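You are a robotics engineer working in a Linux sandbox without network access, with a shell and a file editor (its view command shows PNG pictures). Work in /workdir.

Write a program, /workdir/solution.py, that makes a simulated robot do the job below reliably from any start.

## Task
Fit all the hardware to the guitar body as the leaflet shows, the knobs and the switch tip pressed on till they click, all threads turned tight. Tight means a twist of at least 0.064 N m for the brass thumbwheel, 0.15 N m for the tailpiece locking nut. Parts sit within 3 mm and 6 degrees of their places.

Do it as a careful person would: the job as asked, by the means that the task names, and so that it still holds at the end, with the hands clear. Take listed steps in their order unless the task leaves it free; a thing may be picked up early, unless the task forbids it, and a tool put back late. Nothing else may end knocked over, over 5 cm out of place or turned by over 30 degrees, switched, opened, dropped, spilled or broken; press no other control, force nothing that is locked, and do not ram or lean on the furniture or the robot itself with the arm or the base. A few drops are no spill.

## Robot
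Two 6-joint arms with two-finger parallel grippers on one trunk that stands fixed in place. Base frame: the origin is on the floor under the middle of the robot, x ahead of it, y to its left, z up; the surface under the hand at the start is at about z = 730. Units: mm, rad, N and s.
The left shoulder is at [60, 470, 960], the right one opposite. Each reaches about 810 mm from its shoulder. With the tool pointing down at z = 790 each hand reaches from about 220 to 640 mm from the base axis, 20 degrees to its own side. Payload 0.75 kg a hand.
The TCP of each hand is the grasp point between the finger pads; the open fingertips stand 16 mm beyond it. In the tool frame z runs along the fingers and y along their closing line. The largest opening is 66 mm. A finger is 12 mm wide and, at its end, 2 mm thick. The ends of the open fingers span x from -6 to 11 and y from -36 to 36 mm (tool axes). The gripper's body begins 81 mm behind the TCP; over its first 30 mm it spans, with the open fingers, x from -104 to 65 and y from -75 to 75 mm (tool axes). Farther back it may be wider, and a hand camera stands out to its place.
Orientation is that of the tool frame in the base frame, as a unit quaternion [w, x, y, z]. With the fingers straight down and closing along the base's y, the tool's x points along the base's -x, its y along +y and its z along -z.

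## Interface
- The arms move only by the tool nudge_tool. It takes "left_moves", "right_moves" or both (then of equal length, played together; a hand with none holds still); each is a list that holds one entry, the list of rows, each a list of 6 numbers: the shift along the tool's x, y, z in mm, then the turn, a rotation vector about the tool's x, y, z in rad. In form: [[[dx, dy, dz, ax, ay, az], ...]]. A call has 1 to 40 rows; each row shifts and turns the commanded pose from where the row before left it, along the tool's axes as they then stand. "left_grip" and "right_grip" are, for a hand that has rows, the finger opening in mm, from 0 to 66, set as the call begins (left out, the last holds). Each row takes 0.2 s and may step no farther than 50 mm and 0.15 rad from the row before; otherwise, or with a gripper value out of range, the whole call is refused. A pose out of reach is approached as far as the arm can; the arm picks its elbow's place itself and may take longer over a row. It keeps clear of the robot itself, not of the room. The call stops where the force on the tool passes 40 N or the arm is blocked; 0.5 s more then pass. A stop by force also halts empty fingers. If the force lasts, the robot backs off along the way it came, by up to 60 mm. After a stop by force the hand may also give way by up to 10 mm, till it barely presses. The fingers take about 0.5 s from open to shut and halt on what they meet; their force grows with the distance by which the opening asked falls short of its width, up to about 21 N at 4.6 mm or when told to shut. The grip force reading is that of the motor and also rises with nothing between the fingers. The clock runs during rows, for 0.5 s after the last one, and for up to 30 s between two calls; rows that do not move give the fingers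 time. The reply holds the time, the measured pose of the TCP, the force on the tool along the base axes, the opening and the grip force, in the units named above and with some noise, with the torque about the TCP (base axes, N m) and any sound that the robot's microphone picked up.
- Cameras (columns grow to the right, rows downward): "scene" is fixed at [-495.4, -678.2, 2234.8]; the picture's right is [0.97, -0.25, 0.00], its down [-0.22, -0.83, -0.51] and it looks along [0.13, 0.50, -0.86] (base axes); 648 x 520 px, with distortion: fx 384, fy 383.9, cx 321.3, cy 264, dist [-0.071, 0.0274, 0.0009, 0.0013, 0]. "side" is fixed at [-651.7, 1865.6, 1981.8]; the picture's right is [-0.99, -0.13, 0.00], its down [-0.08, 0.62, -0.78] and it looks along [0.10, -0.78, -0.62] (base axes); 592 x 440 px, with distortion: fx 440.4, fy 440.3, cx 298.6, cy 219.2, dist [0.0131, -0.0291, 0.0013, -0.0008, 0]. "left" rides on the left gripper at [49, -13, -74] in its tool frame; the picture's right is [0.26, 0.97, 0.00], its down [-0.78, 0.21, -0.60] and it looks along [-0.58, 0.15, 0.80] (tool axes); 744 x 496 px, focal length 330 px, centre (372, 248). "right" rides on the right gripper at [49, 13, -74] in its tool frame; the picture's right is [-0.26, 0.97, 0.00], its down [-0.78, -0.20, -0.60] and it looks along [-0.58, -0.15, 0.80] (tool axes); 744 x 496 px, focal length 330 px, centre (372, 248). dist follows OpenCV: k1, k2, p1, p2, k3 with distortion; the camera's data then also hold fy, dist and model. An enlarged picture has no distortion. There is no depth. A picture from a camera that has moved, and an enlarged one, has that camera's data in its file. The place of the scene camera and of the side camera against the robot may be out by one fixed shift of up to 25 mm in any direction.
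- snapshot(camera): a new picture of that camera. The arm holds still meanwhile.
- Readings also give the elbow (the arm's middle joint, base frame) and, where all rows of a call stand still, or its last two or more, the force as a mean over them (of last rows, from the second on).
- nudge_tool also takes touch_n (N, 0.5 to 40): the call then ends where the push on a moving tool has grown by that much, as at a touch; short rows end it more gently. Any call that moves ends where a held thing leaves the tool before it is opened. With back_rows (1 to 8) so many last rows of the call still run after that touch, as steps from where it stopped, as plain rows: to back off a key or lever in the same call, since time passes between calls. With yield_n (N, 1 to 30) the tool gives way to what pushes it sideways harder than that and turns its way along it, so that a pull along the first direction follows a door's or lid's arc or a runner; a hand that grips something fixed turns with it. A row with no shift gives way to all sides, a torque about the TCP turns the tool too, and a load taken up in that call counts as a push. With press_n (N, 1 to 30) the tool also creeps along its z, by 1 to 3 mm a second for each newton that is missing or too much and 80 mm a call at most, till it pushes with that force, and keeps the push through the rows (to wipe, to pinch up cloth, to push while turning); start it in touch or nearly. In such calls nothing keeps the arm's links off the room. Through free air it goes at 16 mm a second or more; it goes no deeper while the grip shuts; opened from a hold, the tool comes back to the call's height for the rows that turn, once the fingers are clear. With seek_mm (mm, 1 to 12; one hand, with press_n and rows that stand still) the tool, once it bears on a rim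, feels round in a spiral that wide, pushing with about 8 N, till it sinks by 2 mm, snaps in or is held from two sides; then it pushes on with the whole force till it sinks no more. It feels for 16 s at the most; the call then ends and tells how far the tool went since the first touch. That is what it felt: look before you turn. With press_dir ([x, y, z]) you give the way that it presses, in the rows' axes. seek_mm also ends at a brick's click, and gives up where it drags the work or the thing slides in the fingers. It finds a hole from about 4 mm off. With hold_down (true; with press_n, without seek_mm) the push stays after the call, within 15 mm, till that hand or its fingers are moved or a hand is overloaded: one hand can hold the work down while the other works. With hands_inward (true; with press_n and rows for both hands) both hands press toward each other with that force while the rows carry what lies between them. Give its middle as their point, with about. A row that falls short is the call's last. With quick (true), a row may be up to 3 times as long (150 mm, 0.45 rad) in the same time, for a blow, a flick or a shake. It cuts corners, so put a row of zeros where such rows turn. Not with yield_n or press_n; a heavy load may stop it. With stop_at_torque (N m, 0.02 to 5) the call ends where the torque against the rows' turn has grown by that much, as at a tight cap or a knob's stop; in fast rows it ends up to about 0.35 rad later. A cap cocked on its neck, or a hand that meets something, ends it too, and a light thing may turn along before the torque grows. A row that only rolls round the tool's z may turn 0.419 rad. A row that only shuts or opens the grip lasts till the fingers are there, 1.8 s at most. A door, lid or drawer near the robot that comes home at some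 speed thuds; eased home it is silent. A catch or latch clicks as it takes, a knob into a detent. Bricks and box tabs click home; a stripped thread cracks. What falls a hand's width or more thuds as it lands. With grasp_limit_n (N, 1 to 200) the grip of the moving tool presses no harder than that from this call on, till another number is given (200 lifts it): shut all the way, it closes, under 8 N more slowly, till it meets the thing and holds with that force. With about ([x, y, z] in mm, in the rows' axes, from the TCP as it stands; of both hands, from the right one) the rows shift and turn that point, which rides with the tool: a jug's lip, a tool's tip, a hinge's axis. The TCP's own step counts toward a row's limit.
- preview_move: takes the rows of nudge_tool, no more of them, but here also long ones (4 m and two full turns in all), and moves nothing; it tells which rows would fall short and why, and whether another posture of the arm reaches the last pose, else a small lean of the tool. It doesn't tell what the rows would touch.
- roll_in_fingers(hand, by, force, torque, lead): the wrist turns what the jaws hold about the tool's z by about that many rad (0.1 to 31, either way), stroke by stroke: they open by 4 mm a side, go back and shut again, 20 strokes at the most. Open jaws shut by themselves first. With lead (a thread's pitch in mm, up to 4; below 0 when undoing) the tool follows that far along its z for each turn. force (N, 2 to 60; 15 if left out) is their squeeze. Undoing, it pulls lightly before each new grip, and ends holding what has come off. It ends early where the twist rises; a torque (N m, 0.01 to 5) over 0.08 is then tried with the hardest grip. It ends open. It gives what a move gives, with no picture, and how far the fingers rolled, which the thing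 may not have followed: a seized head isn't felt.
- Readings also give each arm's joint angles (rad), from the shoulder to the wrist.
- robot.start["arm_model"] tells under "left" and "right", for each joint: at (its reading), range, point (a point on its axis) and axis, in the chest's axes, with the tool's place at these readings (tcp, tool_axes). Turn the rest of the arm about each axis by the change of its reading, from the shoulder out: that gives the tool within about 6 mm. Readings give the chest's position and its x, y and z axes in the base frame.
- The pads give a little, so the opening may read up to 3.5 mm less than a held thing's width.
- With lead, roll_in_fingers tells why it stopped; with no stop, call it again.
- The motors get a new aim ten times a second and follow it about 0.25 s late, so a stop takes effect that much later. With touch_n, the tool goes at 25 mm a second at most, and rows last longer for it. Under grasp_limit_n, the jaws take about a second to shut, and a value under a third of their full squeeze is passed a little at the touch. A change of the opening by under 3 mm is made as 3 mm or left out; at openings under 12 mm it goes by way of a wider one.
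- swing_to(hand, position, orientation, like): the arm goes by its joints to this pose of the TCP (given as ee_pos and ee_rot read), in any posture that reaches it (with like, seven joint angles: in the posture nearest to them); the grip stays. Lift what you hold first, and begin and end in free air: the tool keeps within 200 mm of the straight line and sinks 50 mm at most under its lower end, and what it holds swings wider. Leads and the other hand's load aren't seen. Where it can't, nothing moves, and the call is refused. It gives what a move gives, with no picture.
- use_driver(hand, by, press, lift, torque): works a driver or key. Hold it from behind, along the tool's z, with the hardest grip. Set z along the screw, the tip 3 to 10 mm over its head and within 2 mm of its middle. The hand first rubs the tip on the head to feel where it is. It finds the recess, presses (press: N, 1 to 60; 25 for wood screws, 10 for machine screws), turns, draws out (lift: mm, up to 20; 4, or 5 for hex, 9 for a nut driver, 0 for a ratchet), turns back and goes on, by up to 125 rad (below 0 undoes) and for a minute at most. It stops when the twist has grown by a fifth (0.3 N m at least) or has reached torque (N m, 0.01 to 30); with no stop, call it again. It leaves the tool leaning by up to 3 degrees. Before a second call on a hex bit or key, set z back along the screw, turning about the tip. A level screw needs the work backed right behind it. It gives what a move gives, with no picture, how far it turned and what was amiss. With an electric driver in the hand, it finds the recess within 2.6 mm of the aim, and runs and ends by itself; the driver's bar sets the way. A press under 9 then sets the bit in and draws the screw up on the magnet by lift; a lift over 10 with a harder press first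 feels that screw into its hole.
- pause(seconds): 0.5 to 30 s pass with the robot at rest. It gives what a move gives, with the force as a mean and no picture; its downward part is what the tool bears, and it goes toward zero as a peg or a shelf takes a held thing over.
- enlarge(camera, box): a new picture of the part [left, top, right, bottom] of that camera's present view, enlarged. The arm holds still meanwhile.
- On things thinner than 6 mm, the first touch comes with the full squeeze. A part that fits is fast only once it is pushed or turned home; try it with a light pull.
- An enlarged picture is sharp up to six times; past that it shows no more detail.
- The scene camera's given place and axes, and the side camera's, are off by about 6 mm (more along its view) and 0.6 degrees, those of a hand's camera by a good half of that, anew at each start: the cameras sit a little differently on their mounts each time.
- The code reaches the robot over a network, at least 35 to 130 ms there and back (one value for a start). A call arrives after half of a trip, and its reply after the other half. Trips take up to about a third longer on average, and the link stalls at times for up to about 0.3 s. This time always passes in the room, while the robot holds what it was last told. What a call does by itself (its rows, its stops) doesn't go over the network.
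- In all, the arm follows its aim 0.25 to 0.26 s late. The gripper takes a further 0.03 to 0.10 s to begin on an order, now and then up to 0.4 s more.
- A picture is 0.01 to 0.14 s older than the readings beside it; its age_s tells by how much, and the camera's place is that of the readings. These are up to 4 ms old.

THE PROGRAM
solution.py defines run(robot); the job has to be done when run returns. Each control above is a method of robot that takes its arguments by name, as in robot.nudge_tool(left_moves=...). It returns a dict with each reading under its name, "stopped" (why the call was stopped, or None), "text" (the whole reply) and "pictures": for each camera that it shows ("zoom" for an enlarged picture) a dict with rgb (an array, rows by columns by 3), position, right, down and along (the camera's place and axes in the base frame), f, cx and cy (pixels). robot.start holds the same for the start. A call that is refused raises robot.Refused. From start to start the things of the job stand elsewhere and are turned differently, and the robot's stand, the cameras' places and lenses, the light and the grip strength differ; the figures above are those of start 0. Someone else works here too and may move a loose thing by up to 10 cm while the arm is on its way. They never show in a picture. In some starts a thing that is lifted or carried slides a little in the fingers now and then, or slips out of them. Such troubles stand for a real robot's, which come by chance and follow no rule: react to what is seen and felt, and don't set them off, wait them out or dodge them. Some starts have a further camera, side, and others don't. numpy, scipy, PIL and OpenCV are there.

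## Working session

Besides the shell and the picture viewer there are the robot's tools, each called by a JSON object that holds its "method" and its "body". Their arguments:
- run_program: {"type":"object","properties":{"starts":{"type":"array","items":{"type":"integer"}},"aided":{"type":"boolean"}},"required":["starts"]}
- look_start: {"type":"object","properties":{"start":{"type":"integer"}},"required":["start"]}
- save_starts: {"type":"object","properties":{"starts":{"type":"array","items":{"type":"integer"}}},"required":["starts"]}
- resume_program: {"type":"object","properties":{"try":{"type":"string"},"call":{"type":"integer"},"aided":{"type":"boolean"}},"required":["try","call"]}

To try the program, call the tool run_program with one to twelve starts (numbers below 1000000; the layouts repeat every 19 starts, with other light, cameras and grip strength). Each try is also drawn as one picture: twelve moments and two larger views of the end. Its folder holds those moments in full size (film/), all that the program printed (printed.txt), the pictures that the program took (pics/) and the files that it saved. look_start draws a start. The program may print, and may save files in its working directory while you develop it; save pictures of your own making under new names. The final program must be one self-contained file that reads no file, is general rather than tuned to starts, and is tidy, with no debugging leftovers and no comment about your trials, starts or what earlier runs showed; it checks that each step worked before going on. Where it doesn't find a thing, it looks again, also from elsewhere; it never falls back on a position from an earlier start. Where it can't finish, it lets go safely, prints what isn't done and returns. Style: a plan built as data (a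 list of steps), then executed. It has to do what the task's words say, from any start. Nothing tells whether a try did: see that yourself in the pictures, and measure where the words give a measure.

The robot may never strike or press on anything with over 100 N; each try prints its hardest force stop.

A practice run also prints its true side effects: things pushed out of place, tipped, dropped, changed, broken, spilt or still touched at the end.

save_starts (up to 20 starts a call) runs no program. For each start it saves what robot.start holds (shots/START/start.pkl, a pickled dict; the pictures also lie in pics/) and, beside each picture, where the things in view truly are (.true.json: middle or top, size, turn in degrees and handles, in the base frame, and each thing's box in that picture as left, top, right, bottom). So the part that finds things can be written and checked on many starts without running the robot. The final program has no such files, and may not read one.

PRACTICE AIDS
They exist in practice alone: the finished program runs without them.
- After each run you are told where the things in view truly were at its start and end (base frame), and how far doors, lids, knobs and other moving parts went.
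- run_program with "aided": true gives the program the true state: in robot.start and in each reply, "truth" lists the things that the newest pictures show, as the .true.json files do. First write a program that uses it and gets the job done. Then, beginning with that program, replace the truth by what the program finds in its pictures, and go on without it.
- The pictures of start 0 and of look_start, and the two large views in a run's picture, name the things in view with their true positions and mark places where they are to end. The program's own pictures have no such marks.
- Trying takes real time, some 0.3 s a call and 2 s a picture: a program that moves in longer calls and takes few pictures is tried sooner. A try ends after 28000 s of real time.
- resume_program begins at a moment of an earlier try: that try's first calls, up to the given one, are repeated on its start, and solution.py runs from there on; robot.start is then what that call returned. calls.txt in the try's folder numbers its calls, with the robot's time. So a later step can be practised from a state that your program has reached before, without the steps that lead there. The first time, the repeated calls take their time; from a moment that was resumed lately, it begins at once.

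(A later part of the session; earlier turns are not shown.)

```bash
cd /workdir; cat src/d_arm.py
```

```text
# ----------------------------------------------------------------------------
# One arm: its kinematics, what its readings are off by, and how its soft joints are led.
# ----------------------------------------------------------------------------
JOINTS = [0, 1, 3, 4, 5, 6]
DOWN = np.diag([-1.0, 1.0, -1.0])
LEAST_BEND = 0.36                                           # of the elbow; straighter is out of reach
FRICTION = np.array([5.3, 5, 5, 1.5, 1.2, 4.3]) * 1e-3      # how far an aim must lead an unloaded joint
LEAST_STEP = np.array([1.5, 1.5, 1.5, 0, 0, 1.5]) * 1e-3
DROOP = np.array([0, 40, 29, 150, 45, 0]) * 1e-6            # for each mm of the hand's lever
STIFFNESS = np.array([43, 265, 227, 10.4, 37, 10.4]) * 1e3  # N mm / rad
JOLT = np.array([0.35, 0.35, 0.0012])                       # how far a grip or a push may slide the guitar
WRIST_FRICTION, WRIST_LOSS = 0.085, 0.12                    # N m, and as a share of the load
LOCAL_ERROR = np.array([0.9, 0.9, 0.7, 0.004, 0.004, 0.004])
# The robot keeps these balls about its hand off the plate that it stands on, and off its waists.
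BALLS = np.array([(-4, 0, -19, 73), (-2, 39, -84, 72), (-2, -39, -84, 72), (-97, 0, -119, 50), (0, 0, -200, 77)])
PLATE_FRONT, PLATE_TOP, WAIST_RADIUS, WAIST_TOP = 147, 820, 72, 891


def about_axis(k, a):
    """Rotation matrices about the k-th axis."""
    a = np.asarray(a, float)
    R = np.zeros(a.shape + (3, 3))
    i, j = (k + 1) % 3, (k + 2) % 3
    R[..., k, k] = 1
    R[..., i, i] = R[..., j, j] = np.cos(a)
    R[..., j, i] = np.sin(a)
    R[..., i, j] = -np.sin(a)
    return R


def pointing(azimuth, tilt):
    """Tool axes for fingers that lean from straight down toward an azimuth, closing level."""
    return about_axis(2, azimuth) @ about_axis(1, -np.asarray(tilt, float)) @ DOWN


def frame_of(picture):
    axes = np.array([picture["right"], picture["down"], picture["along"]]).T
    return pose(picture["position"], Rotation.from_matrix(axes).as_matrix())


class Chain:
    """Waist, shoulder, elbow and a ball wrist, with all angles counted right-handed."""

    def __init__(self, model, chest):
        point = np.array(model["point"])[JOINTS] + chest
        mirror = np.sign(model["axis"][0][2])
        self.sign = np.array([mirror, 1, 1, mirror, 1, mirror])
        self.start = np.array(model["at"])[JOINTS] * self.sign
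        self.limits = np.sort(np.array(model["range"])[JOINTS] * self.sign[:, None], axis=1)
        self.shoulder = point[1]
        upper = (point[2] - point[1]) @ about_axis(2, self.start[0])
        self.upper, self.crook = norm(upper), np.arctan2(upper[0], upper[2]) - self.start[1]
        self.fore, self.hand = norm(point[4] - point[2]), norm(np.array(model["tcp"]) + chest - point[4])
        self.keep_off = 12.0

    def links(self, q):
        """For one set of joint angles or many: the tool's pose, and each joint's axis and a point on it."""
        q = np.moveaxis(q, -1, 0)
        waist = about_axis(2, q[0])
        fore = waist @ about_axis(1, q[1] + q[2])
        rolled = fore @ about_axis(2, q[3])
        R = rolled @ about_axis(1, q[4]) @ about_axis(2, q[5])
        elbow = self.shoulder + self.upper * (waist @ about_axis(1, q[1] + self.crook))[..., 2]
        wrist = elbow + self.fore * fore[..., 2]
        axes = [EZ, waist[..., 1], waist[..., 1], fore[..., 2], rolled[..., 1], R[..., 2]]
        return poses_of(wrist + self.hand * R[..., 2], R), axes, [self.shoulder] * 2 + [elbow] + [wrist] * 3

    def forward(self, q):
        return self.links(q)[0]

    def jacobian(self, q, point=(0, 0, 0)):
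        """How a point, given in the tool's frame, shifts and turns with each joint."""
        T, axes, points = self.links(q)
        return np.hstack([cross(axes, apply(T, point) - points), axes]).T

    def wrist_for(self, T):
        return T[..., :3, 3] - self.hand * T[..., :3, 2] - self.shoulder

    def inverse(self, T):
        """Joint angles for one pose or many; the elbow is straight where they are too far."""
        R, wrist = T[..., :3, :3], self.wrist_for(T)
        a, b = self.upper, self.fore
        bend = np.arccos(np.clip(((wrist ** 2).sum(-1) - a * a - b * b) / (2 * a * b), -1, 1))
        waist = np.arctan2(wrist[..., 1], wrist[..., 0])
        lean = (np.arctan2(np.hypot(wrist[..., 0], wrist[..., 1]), wrist[..., 2])
                - np.arctan2(b * np.sin(bend), a + b * np.cos(bend)))
        M = np.swapaxes(about_axis(2, waist) @ about_axis(1, lean + bend), -1, -2) @ R
        return np.stack([waist, lean - self.crook, bend + self.crook, np.arctan2(M[..., 1, 2], M[..., 0, 2]),
                         np.arccos(np.clip(M[..., 2, 2], -1, 1)), np.arctan2(M[..., 2, 1], -M[..., 2, 0])], -1)

    def room(self, q):
        """How far, in rad or 100 mm, joint angles are from a limit, a stretched posture or the robot itself."""
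        inside = np.minimum(q - self.limits[:, 0], self.limits[:, 1] - q).min(-1) - 0.05
        x, y, z = np.moveaxis(carried(self.forward(q), BALLS[:, :3]), -1, 0)
        aside = np.hypot(x - self.shoulder[0], y - self.shoulder[1]) - WAIST_RADIUS
        clear = np.minimum(np.hypot(short_of(PLATE_FRONT, x), short_of(PLATE_TOP, z)),
                           np.hypot(short_of(0, aside), short_of(WAIST_TOP, z))) - BALLS[:, 3]
        clear = clear.min(-1) - self.keep_off
        return np.minimum.reduce([inside, q[..., 2] - self.crook - LEAST_BEND, q[..., 4] - 0.3,
                                  1.5 - abs(q[..., 3]), clear / 100, clear / 40])


class Arm:
    def __init__(self, robot, side):
        self.robot, self.side = robot, side
        self.chain = Chain(robot.start["arm_model"][side], np.array(robot.start["chest position"]).round(-1))
        self.q = self.chain.start.copy()                # as read
        self.aim = self.q.copy()                        # as commanded
        self.command = self.chain.forward(self.aim)
        self.slack = np.zeros((2, 6))                   # learnt: more lead, going back and forth
        self.opening = robot.start[side + "_gripper_width"]
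        self.torque = np.zeros(3)
        self.force = np.zeros(3)  # dev
        self.held, self.awake, self.clicks = None, False, 0
        self.mishaps = []                               # poses at which something went wrong
        self.mount = inverse(self.chain.forward(self.q)) @ frame_of(robot.start["pictures"][side])
        self.given_mount, self.open_view = self.mount, None
        # The error of the readings: joint offsets, the base's place against the board, an offset
        # of the tool, a remainder that holds only near where it was seen, and the guitar's slide.
        self.error = np.zeros(24)
        self.error[6:9] = -450, 0, -739
        self.cov = np.diag(np.r_[0.06, 0.015, 0.015, [0.05] * 3, 100, 100, 12,
                                 [0.8] * 3, [0.004] * 3, LOCAL_ERROR, JOLT] ** 2)
        self.seen_at = self.q
        self.on_guitar = True       # whether poses count from the guitar or from the board

    # -- Where the tool truly is

    def slide(self, error):
        x, y, yaw = error[21:] * self.on_guitar
        return pose((x, y, 0), about_axis(2, yaw))

    def jolt(self, times=1):
        """Allows for the guitar having slid on its board."""
        self.cov[21:, 21:] += times * np.diag(JOLT ** 2)

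    def tool_at(self, q, error=None):
        e = self.error if error is None else error
        T = self.chain.forward(q + e[:6]) @ pose(e[9:12], rot(e[12:15]))
        return self.slide(e) @ pose(T[:3, 3] + e[6:9] + e[15:18], rot(e[18:21]) @ T[:3, :3])

    @property
    def tool(self):
        return self.tool_at(self.q)

    def as_read(self, T):
        """Where the arm's own kinematics have the tool when it truly is at pose T."""
        e, T = self.error, inverse(self.slide(self.error)) @ np.array(T)
        T[..., :3, 3] -= e[6:9] + e[15:18]
        T[..., :3, :3] = rot(-e[18:21]) @ T[..., :3, :3]
        return T @ inverse(pose(e[9:12], rot(e[12:15])))

    def joints_for(self, T):
        return self.chain.inverse(self.as_read(T)) - self.error[:6]

    def room(self, T):
        return self.chain.room(self.joints_for(T))

    def doubt(self):
        """Ages the remainder. Gives how the tool's pose hangs on the error, and its covariance."""
        keep, fresh = np.ones(24), np.zeros(24)
        keep[15:21], fresh[15:21] = 0.985 * np.exp(-norm(self.q - self.seen_at) / 0.8), LOCAL_ERROR
        self.error, self.seen_at = self.error * keep, self.q
        self.cov = self.cov * np.outer(keep, keep) + np.diag((1 - keep ** 2) * fresh ** 2)
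        T = self.tool
        H = np.array([gap(T, self.tool_at(self.q, self.error + 1e-5 * e)) for e in np.eye(24)]).T / 1e-5
        return H, H @ self.cov @ H.T

    def correct(self, H, prior, T, posterior):
        """Takes in that the tool was seen at pose T."""
        gain = self.cov @ H.T @ np.linalg.inv(prior)
        for _ in range(3):
            self.error = self.error + gain @ gap(self.tool, T)
        self.cov = self.cov - gain @ (prior - posterior) @ gain.T

    # -- Calls to the robot

    def read(self, reply):
        """Takes a reply's readings. Joints, elbow and tool together give finer angles than each."""
        value = {k[len(self.side) + 1:]: np.array(v) for k, v in reply.items() if k.startswith(self.side + "_")}
        q = value["joint angles"][JOINTS] * self.chain.sign
        T, axes, points = self.chain.links(q)
        measured = pose(value["ee_pos"], Rotation.from_quat(np.roll(value["ee_rot"], -1)).as_matrix())
        elbow = cross(axes, points[2] - np.array(points)).T * (np.arange(6) < 2)
        noise = np.r_[[4e-4] * 6, [0.08] * 3, [8e-4] * 3, [0.08] * 3]
        A = np.vstack([np.eye(6), self.chain.jacobian(q), elbow]) / noise[:, None]
        b = np.r_[np.zeros(6), gap(T, measured), value["elbow"] - points[2]] / noise
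        self.q = q + np.linalg.lstsq(A, b, rcond=None)[0]
        self.opening = float(value["gripper_width"])
        self.force = value.get("mean force", value["contact_force"])  # dev
        self.torque = value["wrist_torque"]
        self.clicks += any(sound in reply["text"].partition("heard")[2] for sound in ("snap", "click"))
        return reply

    def rows_for(self, aims):
        """Rows that lead through these aims. What rounding leaves out of one row goes into the next."""
        rows = []
        for aim in aims:
            goal = self.chain.forward(aim)
            step = gap(self.command, goal)
            count = int(max(norm(step[:3]) / 49, norm(step[3:]) / 0.148)) + 1
            for left in range(count, 0, -1):
                local = inverse(self.command) @ blend(self.command, goal, 1 / left)
                row = np.r_[local[:3, 3].round(1), rotvec(local[:3, :3]).round(4)]
                row *= norm(step[:3]) > 0.09 or norm(step[3:]) > 1e-4
                self.command = self.command @ pose(row[:3], rot(row[3:]))
                rows.append(row.tolist())
        return rows

    def call(self, control, **arguments):
        try:
            return getattr(self.robot, control)(**arguments)
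        except self.robot.Refused as refusal:
            raise Trouble(f"{control} was refused: {refusal}") from None

    def send(self, aims, grip=None):
        """Plays these aims as rows."""
        rows = self.rows_for(aims)
        options = {} if grip is None else {self.side + "_grip": float(np.clip(grip, 0, 66))}
        try:
            for first in range(0, len(rows), 40):
                options[self.side + "_moves"] = [rows[first:first + 40]]
                reply = self.read(self.call("nudge_tool", **options))
                if reply["stopped"]:
                    raise Trouble(f"the {self.side} arm was stopped: {reply['stopped']}")
                if "out of reach" in reply["text"]:
                    self.chain.keep_off += 6 * ("body" in reply["text"])
                    raise Trouble(f"the {self.side} arm fell short")
        except Trouble:
            self.stand()
            raise
        self.aim = np.array(aims[-1])

    def swing(self, q):
        """Goes to these joint angles by an absolute command, so that the aim is known."""
        T = self.chain.forward(q)
        like = np.insert(q * self.chain.sign, 2, 0.0)
        self.read(self.call("swing_to", hand=self.side, position=T[:3, 3].tolist(), like=like.tolist(),
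                            orientation=np.roll(Rotation.from_matrix(T[:3, :3]).as_quat(), 1).tolist()))
        self.aim, self.command = np.array(q), T

    def holding(self, q, way=0):
        """The aim that brings joints to these angles the given way, or holds them there at ease."""
        droop = DROOP * self.chain.jacobian(q, (0, 0, -130))[2]
        lead = FRICTION + 0.38 * abs(droop) + np.diff(self.slack, axis=0)[0] / 2
        return q + droop + self.slack.mean(0) + way * lead

    def stand(self):
        """Takes up again after a stop, which leaves the aim unknown."""
        self.aim, self.command = self.q, self.chain.forward(self.q)
        with suppress(Trouble):
            self.swing(self.holding(self.q))

    def ease(self, grip=None):
        """Stops pushing."""
        self.send([self.holding(self.q)], grip)

    def grip(self, opening):
        self.send([self.aim], opening)

    # -- Moves

    def follow(self, path, grip=None, learn=0.2):
        """Leads the joints through these angles, each by what its friction takes."""
        aims, last, way = [], self.q, np.zeros(6)
        for q in path:
            moves = abs(q - last) > np.where(np.sign(q - last) == way, 0, LEAST_STEP)
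            way, last = np.where(moves, np.sign(q - last), way), np.where(moves, q, last)
            aims.append(self.holding(last, way))
        self.send(aims + aims[-1:], grip)
        steady = np.clip(self.q[2] - self.chain.crook - 0.2, 0.2, 0.8)      # a stretched arm scatters more
        lesson = learn * steady * np.clip(last - self.q, -0.01, 0.01) * np.array([way < 0, way > 0])
        self.slack = np.clip(self.slack + lesson, -0.007, 0.007)

    def line(self, T, step=12.0, about=(0, 0, 0)):
        """Joint angles along a straight way from here to pose T, easing out at its end."""
        pivot = pose(about)
        start, goal = self.tool @ pivot, T @ pivot
        way = gap(start, goal)
        count = int(np.ceil(1.5 * max(norm(way[:3]) / step, norm(way[3:]) / 0.13, 0.1)))
        shares = np.arange(1, count + 1) / count
        shares = 1.5 * shares - 0.5 * shares ** 3
        path = self.joints_for([blend(start, goal, s) @ inverse(pivot) for s in shares])
        if self.chain.room(path).min() < -0.2 or abs(np.diff(np.vstack([self.q, path]), axis=0)).max() > 1.0:
            raise Trouble(f"the {self.side} arm can't reach there")
        # The wrist makes up for waist and elbow moves that are too small to be made well.
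        idle = (abs(path - self.q).max(0) < 0.004) & np.array([1, 0, 1, 0, 0, 0], bool)
        J = self.chain.jacobian(self.q, about)[[0, 1, 2, 5]]
        path[:, ~idle] += (path - self.q)[:, idle] @ (np.linalg.pinv(J[:, ~idle]) @ J[:, idle]).T
        path[:, idle] = self.q[idle]
        return path

    def move(self, T, step=12.0, about=(0, 0, 0), **how):
        self.follow(self.line(T, step, about), **how)

    def push(self, force, about, aside=(0, 0), R=None):
        """Pushes down through a point of the tool, and draws that point aside."""
        R = self.tool[:3, :3] if R is None else R
        goal = apply(self.tool, about) + np.r_[np.clip(aside, -3, 3), -0.7]
        q = self.joints_for(pose(goal - R @ about, R))
        bend = -force * self.chain.jacobian(self.q + self.error[:6], about)[2] / STIFFNESS
        aim = self.holding(q, np.tanh((q - self.q) / 0.001)) + bend
        self.send([(self.aim + aim) / 2, aim, aim])

    def press(self, forces, about, over):
        """Pushes with these forces in turn till something clicks, and keeps the point over its place."""
        R, owed = self.tool[:3, :3], np.zeros(2)
        for force in forces:
            miss = over - apply(self.tool, about)[:2]
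            if self.clicks or norm(miss) > 4:
                return
            owed = np.clip(0.7 * owed + 0.4 * miss, -1.2, 1.2)
            self.push(force, about, miss + owed, R)

    @property
    def twist(self):
        """The torque about the upright with which a thing in the fingers resists being screwed down."""
        axis = self.tool[:3, 2]
        return (self.torque @ axis + WRIST_FRICTION) / axis[2] / (1 + WRIST_LOSS)

    # -- Pictures

    def view(self, box=None, f=None):
        """A picture of the hand's camera, posed in the work frame, with the fingers masked."""
        if box is None:
            picture = self.call("snapshot", camera=self.side)["pictures"][self.side]
        else:
            picture = self.call("enlarge", camera=self.side, box=box)["pictures"]["zoom"]
        view = View(picture, self.mount, min(f / picture["f"], 1.0) if f else 1.0)
        view.hidden = view.mask(finger_solids(self.opening), view.f / 130)
        view.T = self.tool @ self.mount
        return view

    def calibrate_mount(self, picture):
        """Finds how the camera sits on the hand from where it sees the open fingers. Tells whether it does."""
        view, E, fits = View(picture, self.given_mount), finger_edges(self.opening), []
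        for nearer in (0, -4, 4, -8, 8, -12, 12):
            guess = pose(view.T[:3, 2] * nearer)
            shift, _ = best_shift(view, moved(E, guess), 36)
            guess = shifted(guess, view.T[:3, :3] @ np.r_[shift, 0] * 100 / view.f)
            fits.append(fit_edges([view], E, guess, [5] * 3 + [0.004] * 3, (10, 5, 3, 2, 2), mean=np.eye(4), noise=0.5))
        fit = max(fits, key=lambda f: f.support)
        self.mount = view.T = inverse(fit.T) @ self.given_mount
        view.hidden = view.mask(finger_solids(66), 18)
        self.open_view = view
        return fit.support > 0.6
```

```bash
cd /workdir; sed -n 150,420p runs/045_start2017/calls.txt | awk '{printf "%s:%s:%s  ", $1,$2,substr($4,1,3)} END {print ""}'; ls runs/045_start2017/pics | grep png | tail -40 | tr '\n' ' '; cat src/i_grasp.py
```

```text
150:306.7:nud  151:307.7:nud  152:308.7:nud  153:309.7:nud  154:310.7:nud  155:311.7:nud  156:315.3:nud  157:316.6:nud  158:320.5:nud  159:321.5:nud  160:322.5:nud  161:323.5:nud  162:324.5:nud  163:325.5:nud  164:326.4:nud  165:329.6:nud  166:330.9:nud  167:334.5:nud  168:334.6:sna  169:335.6:nud  170:336.6:nud  171:337.6:nud  172:338.6:nud  173:339.6:nud  174:340.6:nud  175:341.6:nud  176:345.1:nud  177:346.4:nud  178:350.4:nud  179:351.5:nud  180:352.5:nud  181:353.5:nud  182:354.5:nud  183:355.5:nud  184:356.5:nud  185:357.4:nud  186:361.0:nud  187:361.8:nud  188:365.8:nud  189:366.8:nud  190:367.8:nud  191:368.8:nud  192:369.8:nud  193:370.7:nud  194:371.7:nud  195:372.7:nud  196:376.3:nud  197:377.1:nud  198:381.1:nud  199:382.0:nud  200:383.0:nud  201:384.0:nud  202:385.0:nud  203:386.0:nud  204:387.0:nud  205:388.0:nud  206:388.9:nud  207:392.5:nud  208:393.8:nud  209:397.8:nud  210:398.8:nud  211:399.8:nud  212:400.8:nud  213:401.8:nud  214:402.8:nud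  215:403.8:nud  216:404.7:nud  217:405.7:nud  218:409.3:nud  219:410.2:nud  220:414.2:nud  221:415.4:nud  222:416.6:nud  223:417.7:nud  224:418.8:nud  225:420.0:nud  226:421.0:nud  227:422.0:nud  228:423.0:nud  229:426.6:nud  230:427.9:nud  231:431.8:nud  232:433.0:nud  233:434.2:nud  234:435.4:nud  235:436.6:nud  236:437.8:nud  237:439.0:nud  238:440.2:nud  239:441.1:nud  240:444.4:nud  241:445.6:nud  242:449.2:nud  243:449.3:sna  244:450.6:nud  245:451.8:nud  246:453.0:nud  247:454.1:nud  248:455.3:nud  249:456.5:nud  250:457.7:nud  251:458.9:nud  252:460.5:nud  253:461.7:swi  254:462.7:nud  255:464.1:nud  256:464.1:sna  257:465.4:nud  258:466.6:nud  259:467.8:nud  260:469.0:nud  261:470.2:nud  262:471.4:nud  263:472.6:nud  264:473.8:nud  265:475.6:nud  266:477.2:nud  267:478.2:swi  268:479.2:nud  269:479.3:sna  270:481.0:nud  271:481.1:sna  272:482.4:nud  273:483.6:nud  274:484.8:nud  275:485.9:nud  276:487.1:nud  277:488.3:nud  278:489.5:nud  279:490.7:nud  280:491.9:nud  281:493.5:nud  282:494.6:swi  283:496.2:nud  284:497.6:nud  285:497.6:sna  286:498.9:nud  287:500.1:nud  288:501.3:nud  289:502.5:nud  290:503.7:nud  291:504.9:nud  292:506.0:nud  293:507.2:nud  294:508.2:nud  295:511.4:nud  296:512.2:nud  297:515.8:nud  298:517.0:nud  299:518.1:nud  300:519.3:nud  301:520.5:nud  302:521.7:nud  303:522.9:nud  304:524.1:nud  305:525.5:nud  306:527.1:nud  307:528.1:swi  308:529.3:nud  309:530.7:nud  310:530.8:sna  311:532.0:nud  312:533.2:nud  313:534.4:nud  314:535.6:nud  315:536.8:nud  316:538.0:nud  317:539.2:nud  318:540.3:nud  319:541.3:nud  320:544.3:nud  321:545.1:nud  322:548.5:nud  323:549.7:nud  324:550.9:nud  325:552.1:nud  326:553.3:nud  327:554.5:nud  328:555.6:nud  329:556.8:nud  330:558.6:nud  331:560.2:nud  332:561.3:swi  333:568.5:nud  334:569.9:nud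  335:570.0:sna  336:571.4:nud  337:572.6:nud  338:573.8:nud  339:575.0:nud  340:576.2:nud  341:577.4:nud  342:578.6:nud  343:579.7:nud  344:581.8:nud  345:583.4:nud  346:584.3:swi  347:591.7:nud  348:593.1:nud  349:593.2:sna  350:594.7:nud  351:595.8:nud  352:597.0:nud  353:598.2:nud  354:599.4:nud  355:600.6:nud  356:601.8:nud  357:603.0:nud  358:604.4:nud  359:606.0:nud  360:606.7:swi  361:610.5:nud  
016_left.png 020_left.png 023_left.png 027_left.png 031_left.png 036_left.png 040_left.png 044_left.png 047_left.png 052_left.png 056_left.png 057_zoom.png 061_left.png 062_zoom.png 067_right.png 071_right.png 074_right.png 078_right.png 081_right.png 085_right.png 089_right.png 092_right.png 096_right.png 103_left.png 105_left.png 106_zoom.png 119_zoom.png 125_left.png 126_zoom.png 130_zoom.png 143_left.png 198_left.png 278_left.png 292_left.png 305_left.png 308_left.png 322_left.png 348_left.png 375_left.png 390_left.png # ----------------------------------------------------------------------------
# Planning how to hold a part, and where to set it down if one hold won't bring it home.
# ----------------------------------------------------------------------------
HOVER = 32.0            # a hand takes its last look from this far above a part
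GAPS = (16, 10, 6)      # how much wider than a part the fingers open, as there is room
MOVE_COST = 2.0
FULL_TURN = 48          # a stroke goes by notches, so many to a turn


def side_hold(tilt, low):
    """The tool's pose on an upright part, with the fingers' lowest corner this far up its side."""
    R = pointing(0, tilt)
    anchor = R @ (PAD_X + 3.9 * np.tanh(tilt / 0.5), 0, FINGER_END)
    lowest = min((R @ (PAD_X + 4.9 * s, 0, FINGER_END))[2] for s in PAIR)
    return pose((-anchor[0], 0, low - lowest), R)


def poke(tilt):
    """The tool's pose with the lowest corner of the shut fingers on a point."""
    R = pointing(0, tilt)
    return pose(-min((R @ (PAD_X + 4.6 * s, 0, FINGER_END) for s in PAIR), key=lambda p: p[2]), R)


def backed_off(poses):
    """The tool's poses from which it takes its last look before it goes to these."""
    return poses_of(poses[..., :3, 3] + HOVER * unit(EZ - poses[..., :3, 2]), poses[..., :3, :3])


def cap_hold(kind, tilt, depth):
    """The tool's pose on a cap, from any side, with the fingers' ends this far past its middle."""
    R = pointing(0, tilt)
    return pose(kind.middle + np.cos(tilt) * EZ - R @ (PAD_X, 0, FINGER_END - depth), R)


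def holds(kind):
    """The ways to hold a part, as poses of the tool in its frame, and what each costs."""
    if kind in CAPS:
        found = [(cap_hold(kind, a * DEG, depth), cost)
                 for a in range(-180, 180, 5) for depth, cost in ((5.5, 0), (3.5, 0.15), (1.5, 0.45))]
    else:
        found = [(side_hold(a * DEG, kind.low - deeper), cost)
                 for a in range(-50, 51, 5) for deeper, cost in ((4, 0), (0, 0.4))]
    return map(np.array, zip(*found))


def spins(kind):
    """The turns about its upright axis that leave a part as it is."""
    return poses_of(np.zeros(3), about_axis(2, np.arange(0, 360, 15 if kind.round else 180) * DEG))


def squared(kind, T, across):
    """A round part's pose, spun about its axis so that its y points across."""
    x = cross(across, T[:3, 2])
    if not kind.round or norm(x) < 0.03:
        return T
    return pose(T[:3, 3], np.c_[unit(x), cross(T[:3, 2], unit(x)), T[:3, 2]])


class Space:
    """The room that the things on the bench leave to a hand that works on a part."""

    def __init__(self, bench, part, width=None):
        self.width = part.kind.width if width is None else width
        self.ground, self.fussy = bench.heights(part), part.kind is TIP
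        self.near, self.far = widened(self.ground, 1), widened(self.ground, 13)

    def clearance(self, poses, points, heights):
        points = carried(poses, points)
        return (points[..., 2] - height_at(heights, points)).min(-1)

    def finger_costs(self, poses):
        """For each gap, what it costs to bring the fingers to these poses and to open them so."""
        costs, clear = [], self.clearance(poses, finger_points(self.width), self.near)
        for k, extra in enumerate(GAPS[::-1]):
            clear = np.minimum(clear, self.clearance(poses, finger_points(self.width + extra), self.near))
            costs.append(np.where(clear > -2, 1.5 * short_of(clear, 0.6), np.inf) + (0.9, 0.3, 0)[k])
        return np.array(costs[::-1])

    def opening(self, T):
        return self.width + GAPS[self.finger_costs(T).argmin()]

    def costs(self, arm, poses):
        """How awkward these poses of the tool are for an arm; infinite where it can't take them."""
        shape, poses = poses.shape[:-2], poses.reshape(-1, 4, 4)
        costs = np.full(len(poses), np.inf)
        index = np.flatnonzero((abs(poses[:, 2, 1]) < 0.5) & (poses[:, 2, 2] < -0.55))
        room = np.minimum(arm.room(poses[index]), arm.room(pose(HOVER * EZ) @ poses[index]))
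        index, room = index[room > -0.1], room[room > -0.1]
        room = np.minimum(room, arm.room(backed_off(poses[index])) + 0.05)
        index, room = index[room > -0.1], room[room > -0.1]
        body = self.clearance(poses[index], BODY_POINTS, self.far)
        index, room, body = index[body > 1], room[body > 1], body[body > 1]
        R = poses[index, :3, :3]
        steep = -R[:, 2] @ arm.mount[:3, 2]     # a shallow view tells distances badly
        costs[index] = (self.finger_costs(poses[index]).min(0) + 1.5 * short_of(room, 0.25) + 20 * short_of(room, 0)
                        + 0.03 * short_of(body, 20) + 0.3 * short_of(body, 7) + 10 * R[:, 2, 1] ** 2
                        + 2.2 * (1 + R[:, 2, 2]) + 0.4 * (1 - steep) + 4 * self.fussy * short_of(steep, 0.6))
        for T in arm.mishaps:
            apart = ((poses[index] - T)[:, :3] ** 2 / (0.15, 0.15, 0.15, 50 ** 2)).sum((1, 2))
            costs[index] += 1.2 * np.exp(-apart)
        return costs.reshape(shape)

    def stages(self, kind):
        """Poses in which a part can be set down on the guitar or the board, and what each costs."""
        free = sum(cv2.distanceTransform((self.ground == z).astype(np.uint8), cv2.DIST_L2, 3) for z in (0, TOP))
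        ways = [about_axis(2, a * DEG) for a in range(0, 180, 180 if kind.round else 15)]
        if kind in CAPS:
            ways += [about_axis(2, a * DEG) @ ON_SIDE for a in range(0, 360, 20)] + [about_axis(0, np.pi)]
        found = []
        while (room := free.max() - kind.width / 2) > (12 if kind.round else 2):
            cell = np.unravel_index(free.argmax(), free.shape)
            place = np.r_[MAP_CORNER + cell, self.ground[cell]]
            paint(free, circle(place, 45 if kind.round else 22), 0)
            for R in ways:
                lies = abs(R[2, 2]) < 0.5
                T = pose(place + EZ * (kind.width if lies else kind.height) / 2 - R @ kind.middle, R)
                under, beside = (height_at(self.ground, apply(T, p)) - place[2]
                                 for p in (0.75 * kind.points, kind.points + 6 * kind.normals))
                if not under.any() and beside.max() <= 0:
                    found.append((T, 0.3 * lies + 0.5 * (place[2] < TOP) + 0.02 * (1 + lies) * short_of(room, 25)))
        return found


def best_stop(arm, space, stops, costs):
    """The cheapest of these poses for the part that an arm holds, spun as suits it best; and its index.

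    Where none will do as the part is held, it goes back to where it came from."""
    poses = stops[:, None] @ spins(arm.held.kind)
    total = space.costs(arm, poses @ inverse(arm.held.T)) + costs[:, None]
    best = np.unravel_index(total.argmin(), total.shape)
    return (arm.held.origin, None) if np.isinf(total[best]) else (poses[best], best[0])


class Route:
    """The cheapest way for a part from where it lies to its seat: which arm takes it first, and how."""

    def __init__(self, arms, bench, part, seat):
        self.kind, self.space = part.kind, Space(bench, part)
        self.plan(arms, part, [(seat, 0)])
        if self.cost > 2 * MOVE_COST + 0.5:
            self.plan(arms, part, [(seat, 0)] + self.space.stages(part.kind))
        if np.isinf(self.cost):
            raise Trouble(f"no hand can bring the {part.kind.name} at {part.middle.round()} to its place")

    def plan(self, arms, part, stops):
        stops, stop_costs = map(np.array, zip(*stops))
        ways, way_costs = holds(self.kind)
        ways = spins(self.kind) @ ways[:, None]
        costs = np.array([[self.space.costs(arm, T @ ways).min(1) for arm in arms] for T in stops])
        self.stops, self.rest = stops, np.r_[0, np.full(len(stops) - 1, np.inf)]
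        for _ in range(4):
            onward = (costs + self.rest[:, None, None]).min(0) + way_costs + MOVE_COST
            self.rest[1:] = ((costs + onward).min((1, 2)) + stop_costs)[1:]
        # A long part at the end of the reach may be taken with the pads a little askew to its sides.
        skews = np.array([0] if self.kind.round else range(-12, 13, 2)) * DEG
        start = squared(self.kind, part.T, cross(EZ, part.T[:3, 2]))
        start = np.array([turned(start, a * start[:3, 0], part.middle) @ ways for a in skews])
        total = (np.array([self.space.costs(arm, start) for arm in arms]) + onward[:, None, :, None]
                 + (1.5 * (skews != 0) + 12 * abs(skews))[:, None, None])
        first = np.unravel_index(total.argmin(), total.shape)
        self.cost, self.arm, self.tool = total[first], arms[first[0]], start[first[1:]]

    def next_stop(self):
        """Where the part that is now held goes: its pose there, and whether that is its seat."""
        T, index = best_stop(self.arm, self.space, self.stops, self.rest)
        return T, index == 0


def stroke(arms, space, part, lows):
    """The arm and the tool's poses, in order, of the longest sweep that turns a part down its thread."""
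    turns = poses_of(np.zeros(3), about_axis(2, -2 * np.pi * np.arange(2 * FULL_TURN) / FULL_TURN))
    best = 0, None, None
    for arm, tilt, low in product(arms, range(-35, 46, 5), lows):
        poses = pose(part.T[:3, 3]) @ turns @ side_hold(tilt * DEG, low)
        costs, q = space.costs(arm, poses), arm.joints_for(poses)
        room = arm.chain.room(q)
        fine = (costs < 3) & (space.finger_costs(poses)[:2].min(0) < 1) & (abs(q - np.roll(q, 1, axis=0)).max(1) < 0.35)
        for least in (0.02, 0.12, 0.22):
            for first, last in np.flatnonzero(np.diff(np.r_[0, fine & (room > least), 0])).reshape(-1, 2):
                cost = costs[first:last].mean() + 0.2 * (low - lows[0]) + short_of(room[first], 0.3)
                worth = min(last - first, 30) ** 0.5 / (1 + cost) + 1e-3 * (last - first)
                if last - first > 4 and worth > best[0]:
                    best = worth, arm, poses[first:last]
    if best[1] is None:
        raise Trouble(f"no hand can turn the {part.kind.name}")
    return best[1:]
```

```bash
cd /workdir; cat dev/y1.py; cat dev/build.sh; cat dev/m.py
```

```text
VERBOSE = False
def r1(v, n=1): return np.round(np.asarray(v, float), n).tolist()
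def tl(T): return int(round(np.degrees(np.arccos(np.clip(-T[2,2],-1,1)))*(1 if T[2,0]<0 else -1)))
ROB = []
def say(*a): print(f'[{ROB[0].n} {ROB[0].t:.0f}s]', *a, file=DETAIL, flush=True)
DETAIL = open('detail.txt', 'a')
def over(name, z, kind, T): overlay(f'{z.pic:03d}{name}', z, [(moved(kind.edges(apply(inverse(T), z.T[:3,3]), .25), T), (0,255,0), None)])
def tr(kind):
    rep = next((e[4] for e in LOG[::-1] if e[0] == 'call'), {}); a = ARMS[0]
    if not rep.get('truth') or kind is None: return ''
    c = CENTRE[START % 19]; p = held_at(a)[:2, 3] if a.held else a.tool[:2, 3]
    t = [(norm(np.array(t['centre'][:2]) - c - p), t) for t in rep['truth'] if kind.name in t['name']]
    if not t: return 'T-'
    t = min(t, key=lambda x: x[0])[1]
    return 'T%s t%d' % (r1(np.array(t['centre']) - (*c, 739 + (kind.height + kind.crown) / 2)), t['tilt'])
CENTRE = {k: v for ks, v in [((0,), (449,-50)), ((1,4,10,14,18), (449,50)), ((2,), (499,0)), ((3,8,9), (549,0)), ((5,), (499,-50)), ((6,11,12,15), (449,0)), ((7,), (449,100)), ((13,), (499,100)), ((16,), (499,50)), ((17,), (549,100))] for k in ks}
ARMS = [None]; KIND = [None]; START = int(os.getcwd().split('start')[1].split('_')[0])
def wrapf(name, after=None, before=None, cls=None):
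    f = getattr(cls, name) if cls else globals()[name]
    def g(*a, **k):
        b = before(*a, **k) if before else None
        r = f(*a, **k)
        if after: after(r, b, *a, **k)
        return r
    setattr(cls, name, g) if cls else globals().__setitem__(name, g)
def sg(v, p): return [s and round(float(s), 2) for s in hole_signs(v, p)] if p.kind in CAPS else ''
def _ch(r, b, arm):
    z, f = arm.dev; d = gap(b, arm.held.T); say('  hold', r1(d[:3]), r1(np.degrees(d[3:])), 'sup %.2f' % f.support, 'w', arm.opening, 'p', z.pic, r1(held_at(arm)[:3, 3]), tr(arm.held.kind), sg([z], arm.held)); over('hold', z, arm.held.kind, f.T)
wrapf('check_hold', _ch, lambda arm: arm.held.T.copy())
def _fp(r, b, views, kind, T, ground, reaches):
    if reaches[0] == 10: say('  seen', kind.name, r1(r.middle), r1(r.T[:3,2],2), 'merit %.2f' % r.merit, 'p', views[0].pic, sg(views, r), shade(views, r) if kind is KNOB else ''); over('seen', views[0], kind, r.T)
wrapf('fit_part', _fp)
def _id(r, b, views, middle, g):
    say('  identify', r1(middle), '->', r.colour, r.kind.name, r1(r.middle), r1(r.T[:3,2],2), '%.2f' % r.merit, [s and round(float(s),2) for s in hole_signs(views, r)])
    for v in views: over('id', v, r.kind, r.T)
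wrapf('identify', _id)
wrapf('pick', None, lambda route, bench, part: say(' PICK', part.kind.name, r1(part.middle), route.arm.side, 'tilt', tl(route.tool), 'cost %.1f' % route.cost))
wrapf('set_down', None, lambda arm, bench, T: say(' STAGE', r1(T[:3,3]), r1(T[:3,2],2), 'tilt', tl(T @ inverse(arm.held.T))))
wrapf('insert', None, lambda arm, bench, T, *e: say(' INSERT', 'tilt', tl(T @ inverse(arm.held.T))))
wrapf('reach', lambda r, b, arm, T, about=PAD, *a, **k: say('  reach', r1(apply(arm.tool, about) - apply(T, about)), 'n', ROB[0].n - b), lambda *a, **k: ROB[0].n)
wrapf('bring', lambda r, b, arm, T, *a, **k: say('   bring', r1(T[:3,3]), 'miss', r1(held_at(arm)[:3,3] - T[:3,3]), 'z %.1f' % held_at(arm)[2,3], 'Fz %.0f' % arm.force[2], 'CLICK' * arm.clicks, tr(KIND[0])))
wrapf('push', lambda r, b, arm, force, about, aside=(0, 0), R=None: say('   press', r1(force), r1(aside), r1(apply(arm.tool, about)), 'F', r1(arm.force,0), 'CLICK' * arm.clicks, tr(KIND[0])), cls=Arm)
def _me(r, b, job, step, part, **k):
    z, f, off = job.dev; say('  measure', r1(off[:3]), r1(np.degrees(off[3:])), 'sup %.2f' % f.support, r, 'p', z.pic, tr(KIND[0])); over('meas', z, part.kind, f.T)
wrapf('measure', _me, cls=Job)
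wrapf('tamp', lambda r, b, job, part, point, *force: say('  tamp', r1(point), '-> %.1f' % r), cls=Job)
wrapf('search', lambda r, b, job, *a: say(' SEARCH', [(p.colour[:1] + p.kind.name[-5:], r1(p.middle,0), round(float(p.merit),2)) for p in job.bench.parts if p not in b], 'missing', [k.name for k in job.missing()]), lambda job, *a: list(job.bench.parts), cls=Job)
wrapf('stroke', lambda r, b, *a: say(' STROKE', r[0].side, 'tilt', tl(r[1][0]), 'deg', 7.5 * (len(r[1]) - 1)))
def _fit(job, step): say('STEP', step); keep_state(job); KIND[0] = step.kind
def keep_state(job): _P(open(f'state{ROB[0].n}.pkl', 'wb')).dump(job)
wrapf('fit', None, _fit, cls=Job)
class Done(BaseException): pass
TROUBLES = []
_fit0 = Job.fit
def _fit3(job, step):
    try: return _fit0(job, step)
    except Exception as e:
        say('RECOVER', e if isinstance(e, Trouble) else traceback.format_exc(limit=-3)); TROUBLES.append((step, e)); raise
Job.fit = _fit3
_recover0 = Job.recover
def _recover(job):
    try: _recover0(job)
    except Exception: say('RECOVER FAILED', traceback.format_exc(limit=-2)); raise
    step, e = TROUBLES[-1]
    if sum(s is step for s, _ in TROUBLES) >= MAXT or 'to be found' in str(e): raise Skip
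Job.recover = _recover
class Skip(BaseException): pass
GROUPS = [(0,1,2), (3,5,7), (4,6,8), (9,10,11), (12,), (13,), (14,), (15,), (16,)]
_attempt0 = Job.attempt
def _attempt(job, step):
    try: return _attempt0(job, step)
    except Skip:
        g = [PLAN[k] for g in GROUPS for k in g if any(PLAN[n] is step for n in g)]
        job.left_to_do[1:] = [s for s in job.left_to_do[1:] if not any(s is x for x in g)]
        print('SKIPPED', step); say('SKIPPED', step); return True
Job.attempt = _attempt
MAXT = 4
def _guard(arm, *a, **k):
    ARMS[0] = arm
    if time.time() - T0 > CAP or os.path.exists('/workdir/STOP'): raise Done('time')
T0, CAP = time.time(), 900 if START < 1000 else 6300
wrapf('send', None, _guard, cls=Arm)
def _ga(r, b, s):
    v, f = s.dev; say('   gauge %.1f -> %.1f' % (b, s.z), r1(f.T[:3,3] - (*s.step.place, 0)), 'sup %.2f' % f.support, 'p', v.pic, tr(KIND[0]))
    if f.support < 0.6: over('gauge', v, s.step.kind, f.T)
wrapf('gauge', _ga, lambda s: s.z, cls=Screwing)
def yaw(s):
    rep = next((e[4] for e in LOG[::-1] if e[0] == 'call'), {})
    t = [t for t in rep.get('truth', []) if s.step.kind.name in t['name'] and norm(np.array(t['centre'][:2]) - CENTRE[START % 19] - s.step.place) < 12]
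    return 'yaw %d' % t[0]['yaw'] if t else ''
def _st(s, lift): say('   stroke', s.notch, 'z %.1f' % s.z, 'pad', r1(apply(s.arm.tool, PAD) - apply(s.at(s.notch), PAD)), 'tw %.2f' % s.arm.twist, yaw(s)) if lift < 2 else 0
wrapf('turn_back', None, _st, cls=Screwing)
wrapf('wring', lambda r, b, s: say('   wring', [int(100 * t) for t in s.devtwists[2:]], 'pad', r1(apply(s.arm.tool, PAD) - apply(s.at(s.notch), PAD)), yaw(s)), cls=Screwing)
wrapf('work', lambda r, b, s: say('   screwed', r, yaw(s)), cls=Screwing)
def _rd(r, b, arm, reply):
    h = reply['text'].partition('heard')[2].split('\n')[0]
    if h: say('   HEARD', h[:80])
wrapf('read', _rd, cls=Arm)
_look2 = look
def look(arm, bench, search=False):
    T = arm.tool; v = _look2(arm, bench, search); d = gap(T, arm.tool)
    say('  look', arm.side[0], 'GB'[not arm.on_guitar], 'p', v.pic, [('%.2f' % f.support, f.count) for f, *_ in v.fits], r1(d[:3]), 'slide', r1(arm.error[21:] * (1, 1, 57.3)), '' if v.located else 'NOT LOCATED'); return v
_print = print
def print(*a, **k):
    if 'file' not in k and str(a[0]).startswith('  look'): return
    _print(*a, **k)
SUBSETS = [range(17), (0,1,2), (9,10,11), (16,12), (3,4,5,6,7,8)]
def _fit2(job, step):
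    if len(PLAN) - len(job.left_to_do) >= job.count: raise Done
wrapf('fit', None, _fit2, cls=Job)
def run(robot):
    ROB.append(Tap(robot)); s = START; t0 = time.time()
    sub = list(SUBSETS[(s // 19) % 5 if s < 1000 else 0])
    try:
        job = Job(ROB[0], [PLAN[k] for k in sub + [k for k in range(17) if k not in sub]]); job.count = len(sub); job.work()
        print('left:', [str(x) for x in job.left_to_do][:2])
    except Done as e: print('ended', e)
    except Exception: traceback.print_exc(limit=-3, file=__import__('sys').stdout)
    print('rss', __import__('resource').getrusage(0).ru_maxrss // 1024, 'calls', ROB[0].n, 'pics', ROB[0].pic, 't', ROB[0].t, 'real %.0f' % (time.time() - t0), 'cpu %.0f' % time.process_time()); save_log()
#!/bin/bash
# build.sh [dev scripts]: concatenates src (+ dev logging + scripts) into solution.py; the clean build drops lines marked "# dev"
cd /workdir
if [ -n "$1" ]; then (cat src/*.py dev/devlog.py; cd dev; cat "$@") > solution.py; else cat src/*.py | grep -v '  # dev$' > solution.py; fi
python3 -m py_compile solution.py && wc -l solution.py
import sys,cv2,numpy as np
# m.py out cols width files...
out,cols,w=sys.argv[1],int(sys.argv[2]),int(sys.argv[3]);ims=[]
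for f in sys.argv[4:]:
    crop=None
    if ':' in f: f,c=f.split(':');crop=list(map(int,c.split(',')))
    im=cv2.imread(f)
    if im is None: continue
    if crop: im=im[crop[1]:crop[3],crop[0]:crop[2]]
    im=cv2.resize(im,(w,int(w*2/3)),interpolation=cv2.INTER_AREA if im.shape[1]>w else cv2.INTER_CUBIC)
    cv2.putText(im,f.split('/')[-1][:14],(4,14),0,.5,(0,255,255),1);ims.append(im)
while len(ims)%cols: ims.append(ims[0]*0)
cv2.imwrite(out,np.vstack([np.hstack(ims[i:i+cols]) for i in range(0,len(ims),cols)]))
```

```bash
cd /workdir; P=runs/045_start2017/pics; python3 dev/m.py /tmp/a.png 3 620 $P/143_left.png $P/198_left.png $P/278_left.png $P/292_left.png $P/322_left.png $P/375_left.png; cat runs/045_start2016/printed.txt | head -12; ls runs/045_start2016/pics | grep png | tail -60 | tr '\n' ' '
```

```text
shim at (0, 0): the fingers shut on 0.0 mm, not on the shim
shim at (0, 0): no hand can bring the shim at [-2.  1. 39.] to its place
shim at (0, 0): no hand can bring the shim at [-2.  1. 39.] to its place
shim at (0, 0): no hand can bring the shim at [-2.  1. 39.] to its place
shim at (0, 0): no hand can bring the shim at [-2.  1. 39.] to its place
shim at (0, 0): no hand can bring the shim at [-2.  1. 39.] to its place
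shim at (0, 0): no hand can bring the shim at [-2.  1. 39.] to its place
not done: shim at (0, 0)
not done: shim at (0, -90)
not done: pickup at (0, 0)
not done: pickup at (0, -90)
not done: surround at (0, 0)
102_right.png 105_right.png 110_right.png 113_right.png 117_right.png 125_left.png 127_left.png 128_zoom.png 134_zoom.png 141_left.png 142_zoom.png 146_zoom.png 158_left.png 160_left.png 192_left.png 216_left.png 233_left.png 244_left.png 257_left.png 269_left.png 282_left.png 290_left.png 299_left.png 307_left.png 317_left.png 323_left.png 325_left.png 326_zoom.png 332_zoom.png 338_left.png 339_zoom.png 344_zoom.png 352_left.png 354_left.png 407_left.png 454_left.png 482_left.png 493_left.png 511_left.png 525_left.png 533_left.png 546_left.png 555_left.png 563_left.png 567_left.png 569_left.png 570_zoom.png 576_zoom.png 583_left.png 584_zoom.png 588_zoom.png 597_left.png 598_zoom.png 604_right.png 605_zoom.png 619_right.png 622_right.png 625_right.png 630_left.png 634_left.png 
```

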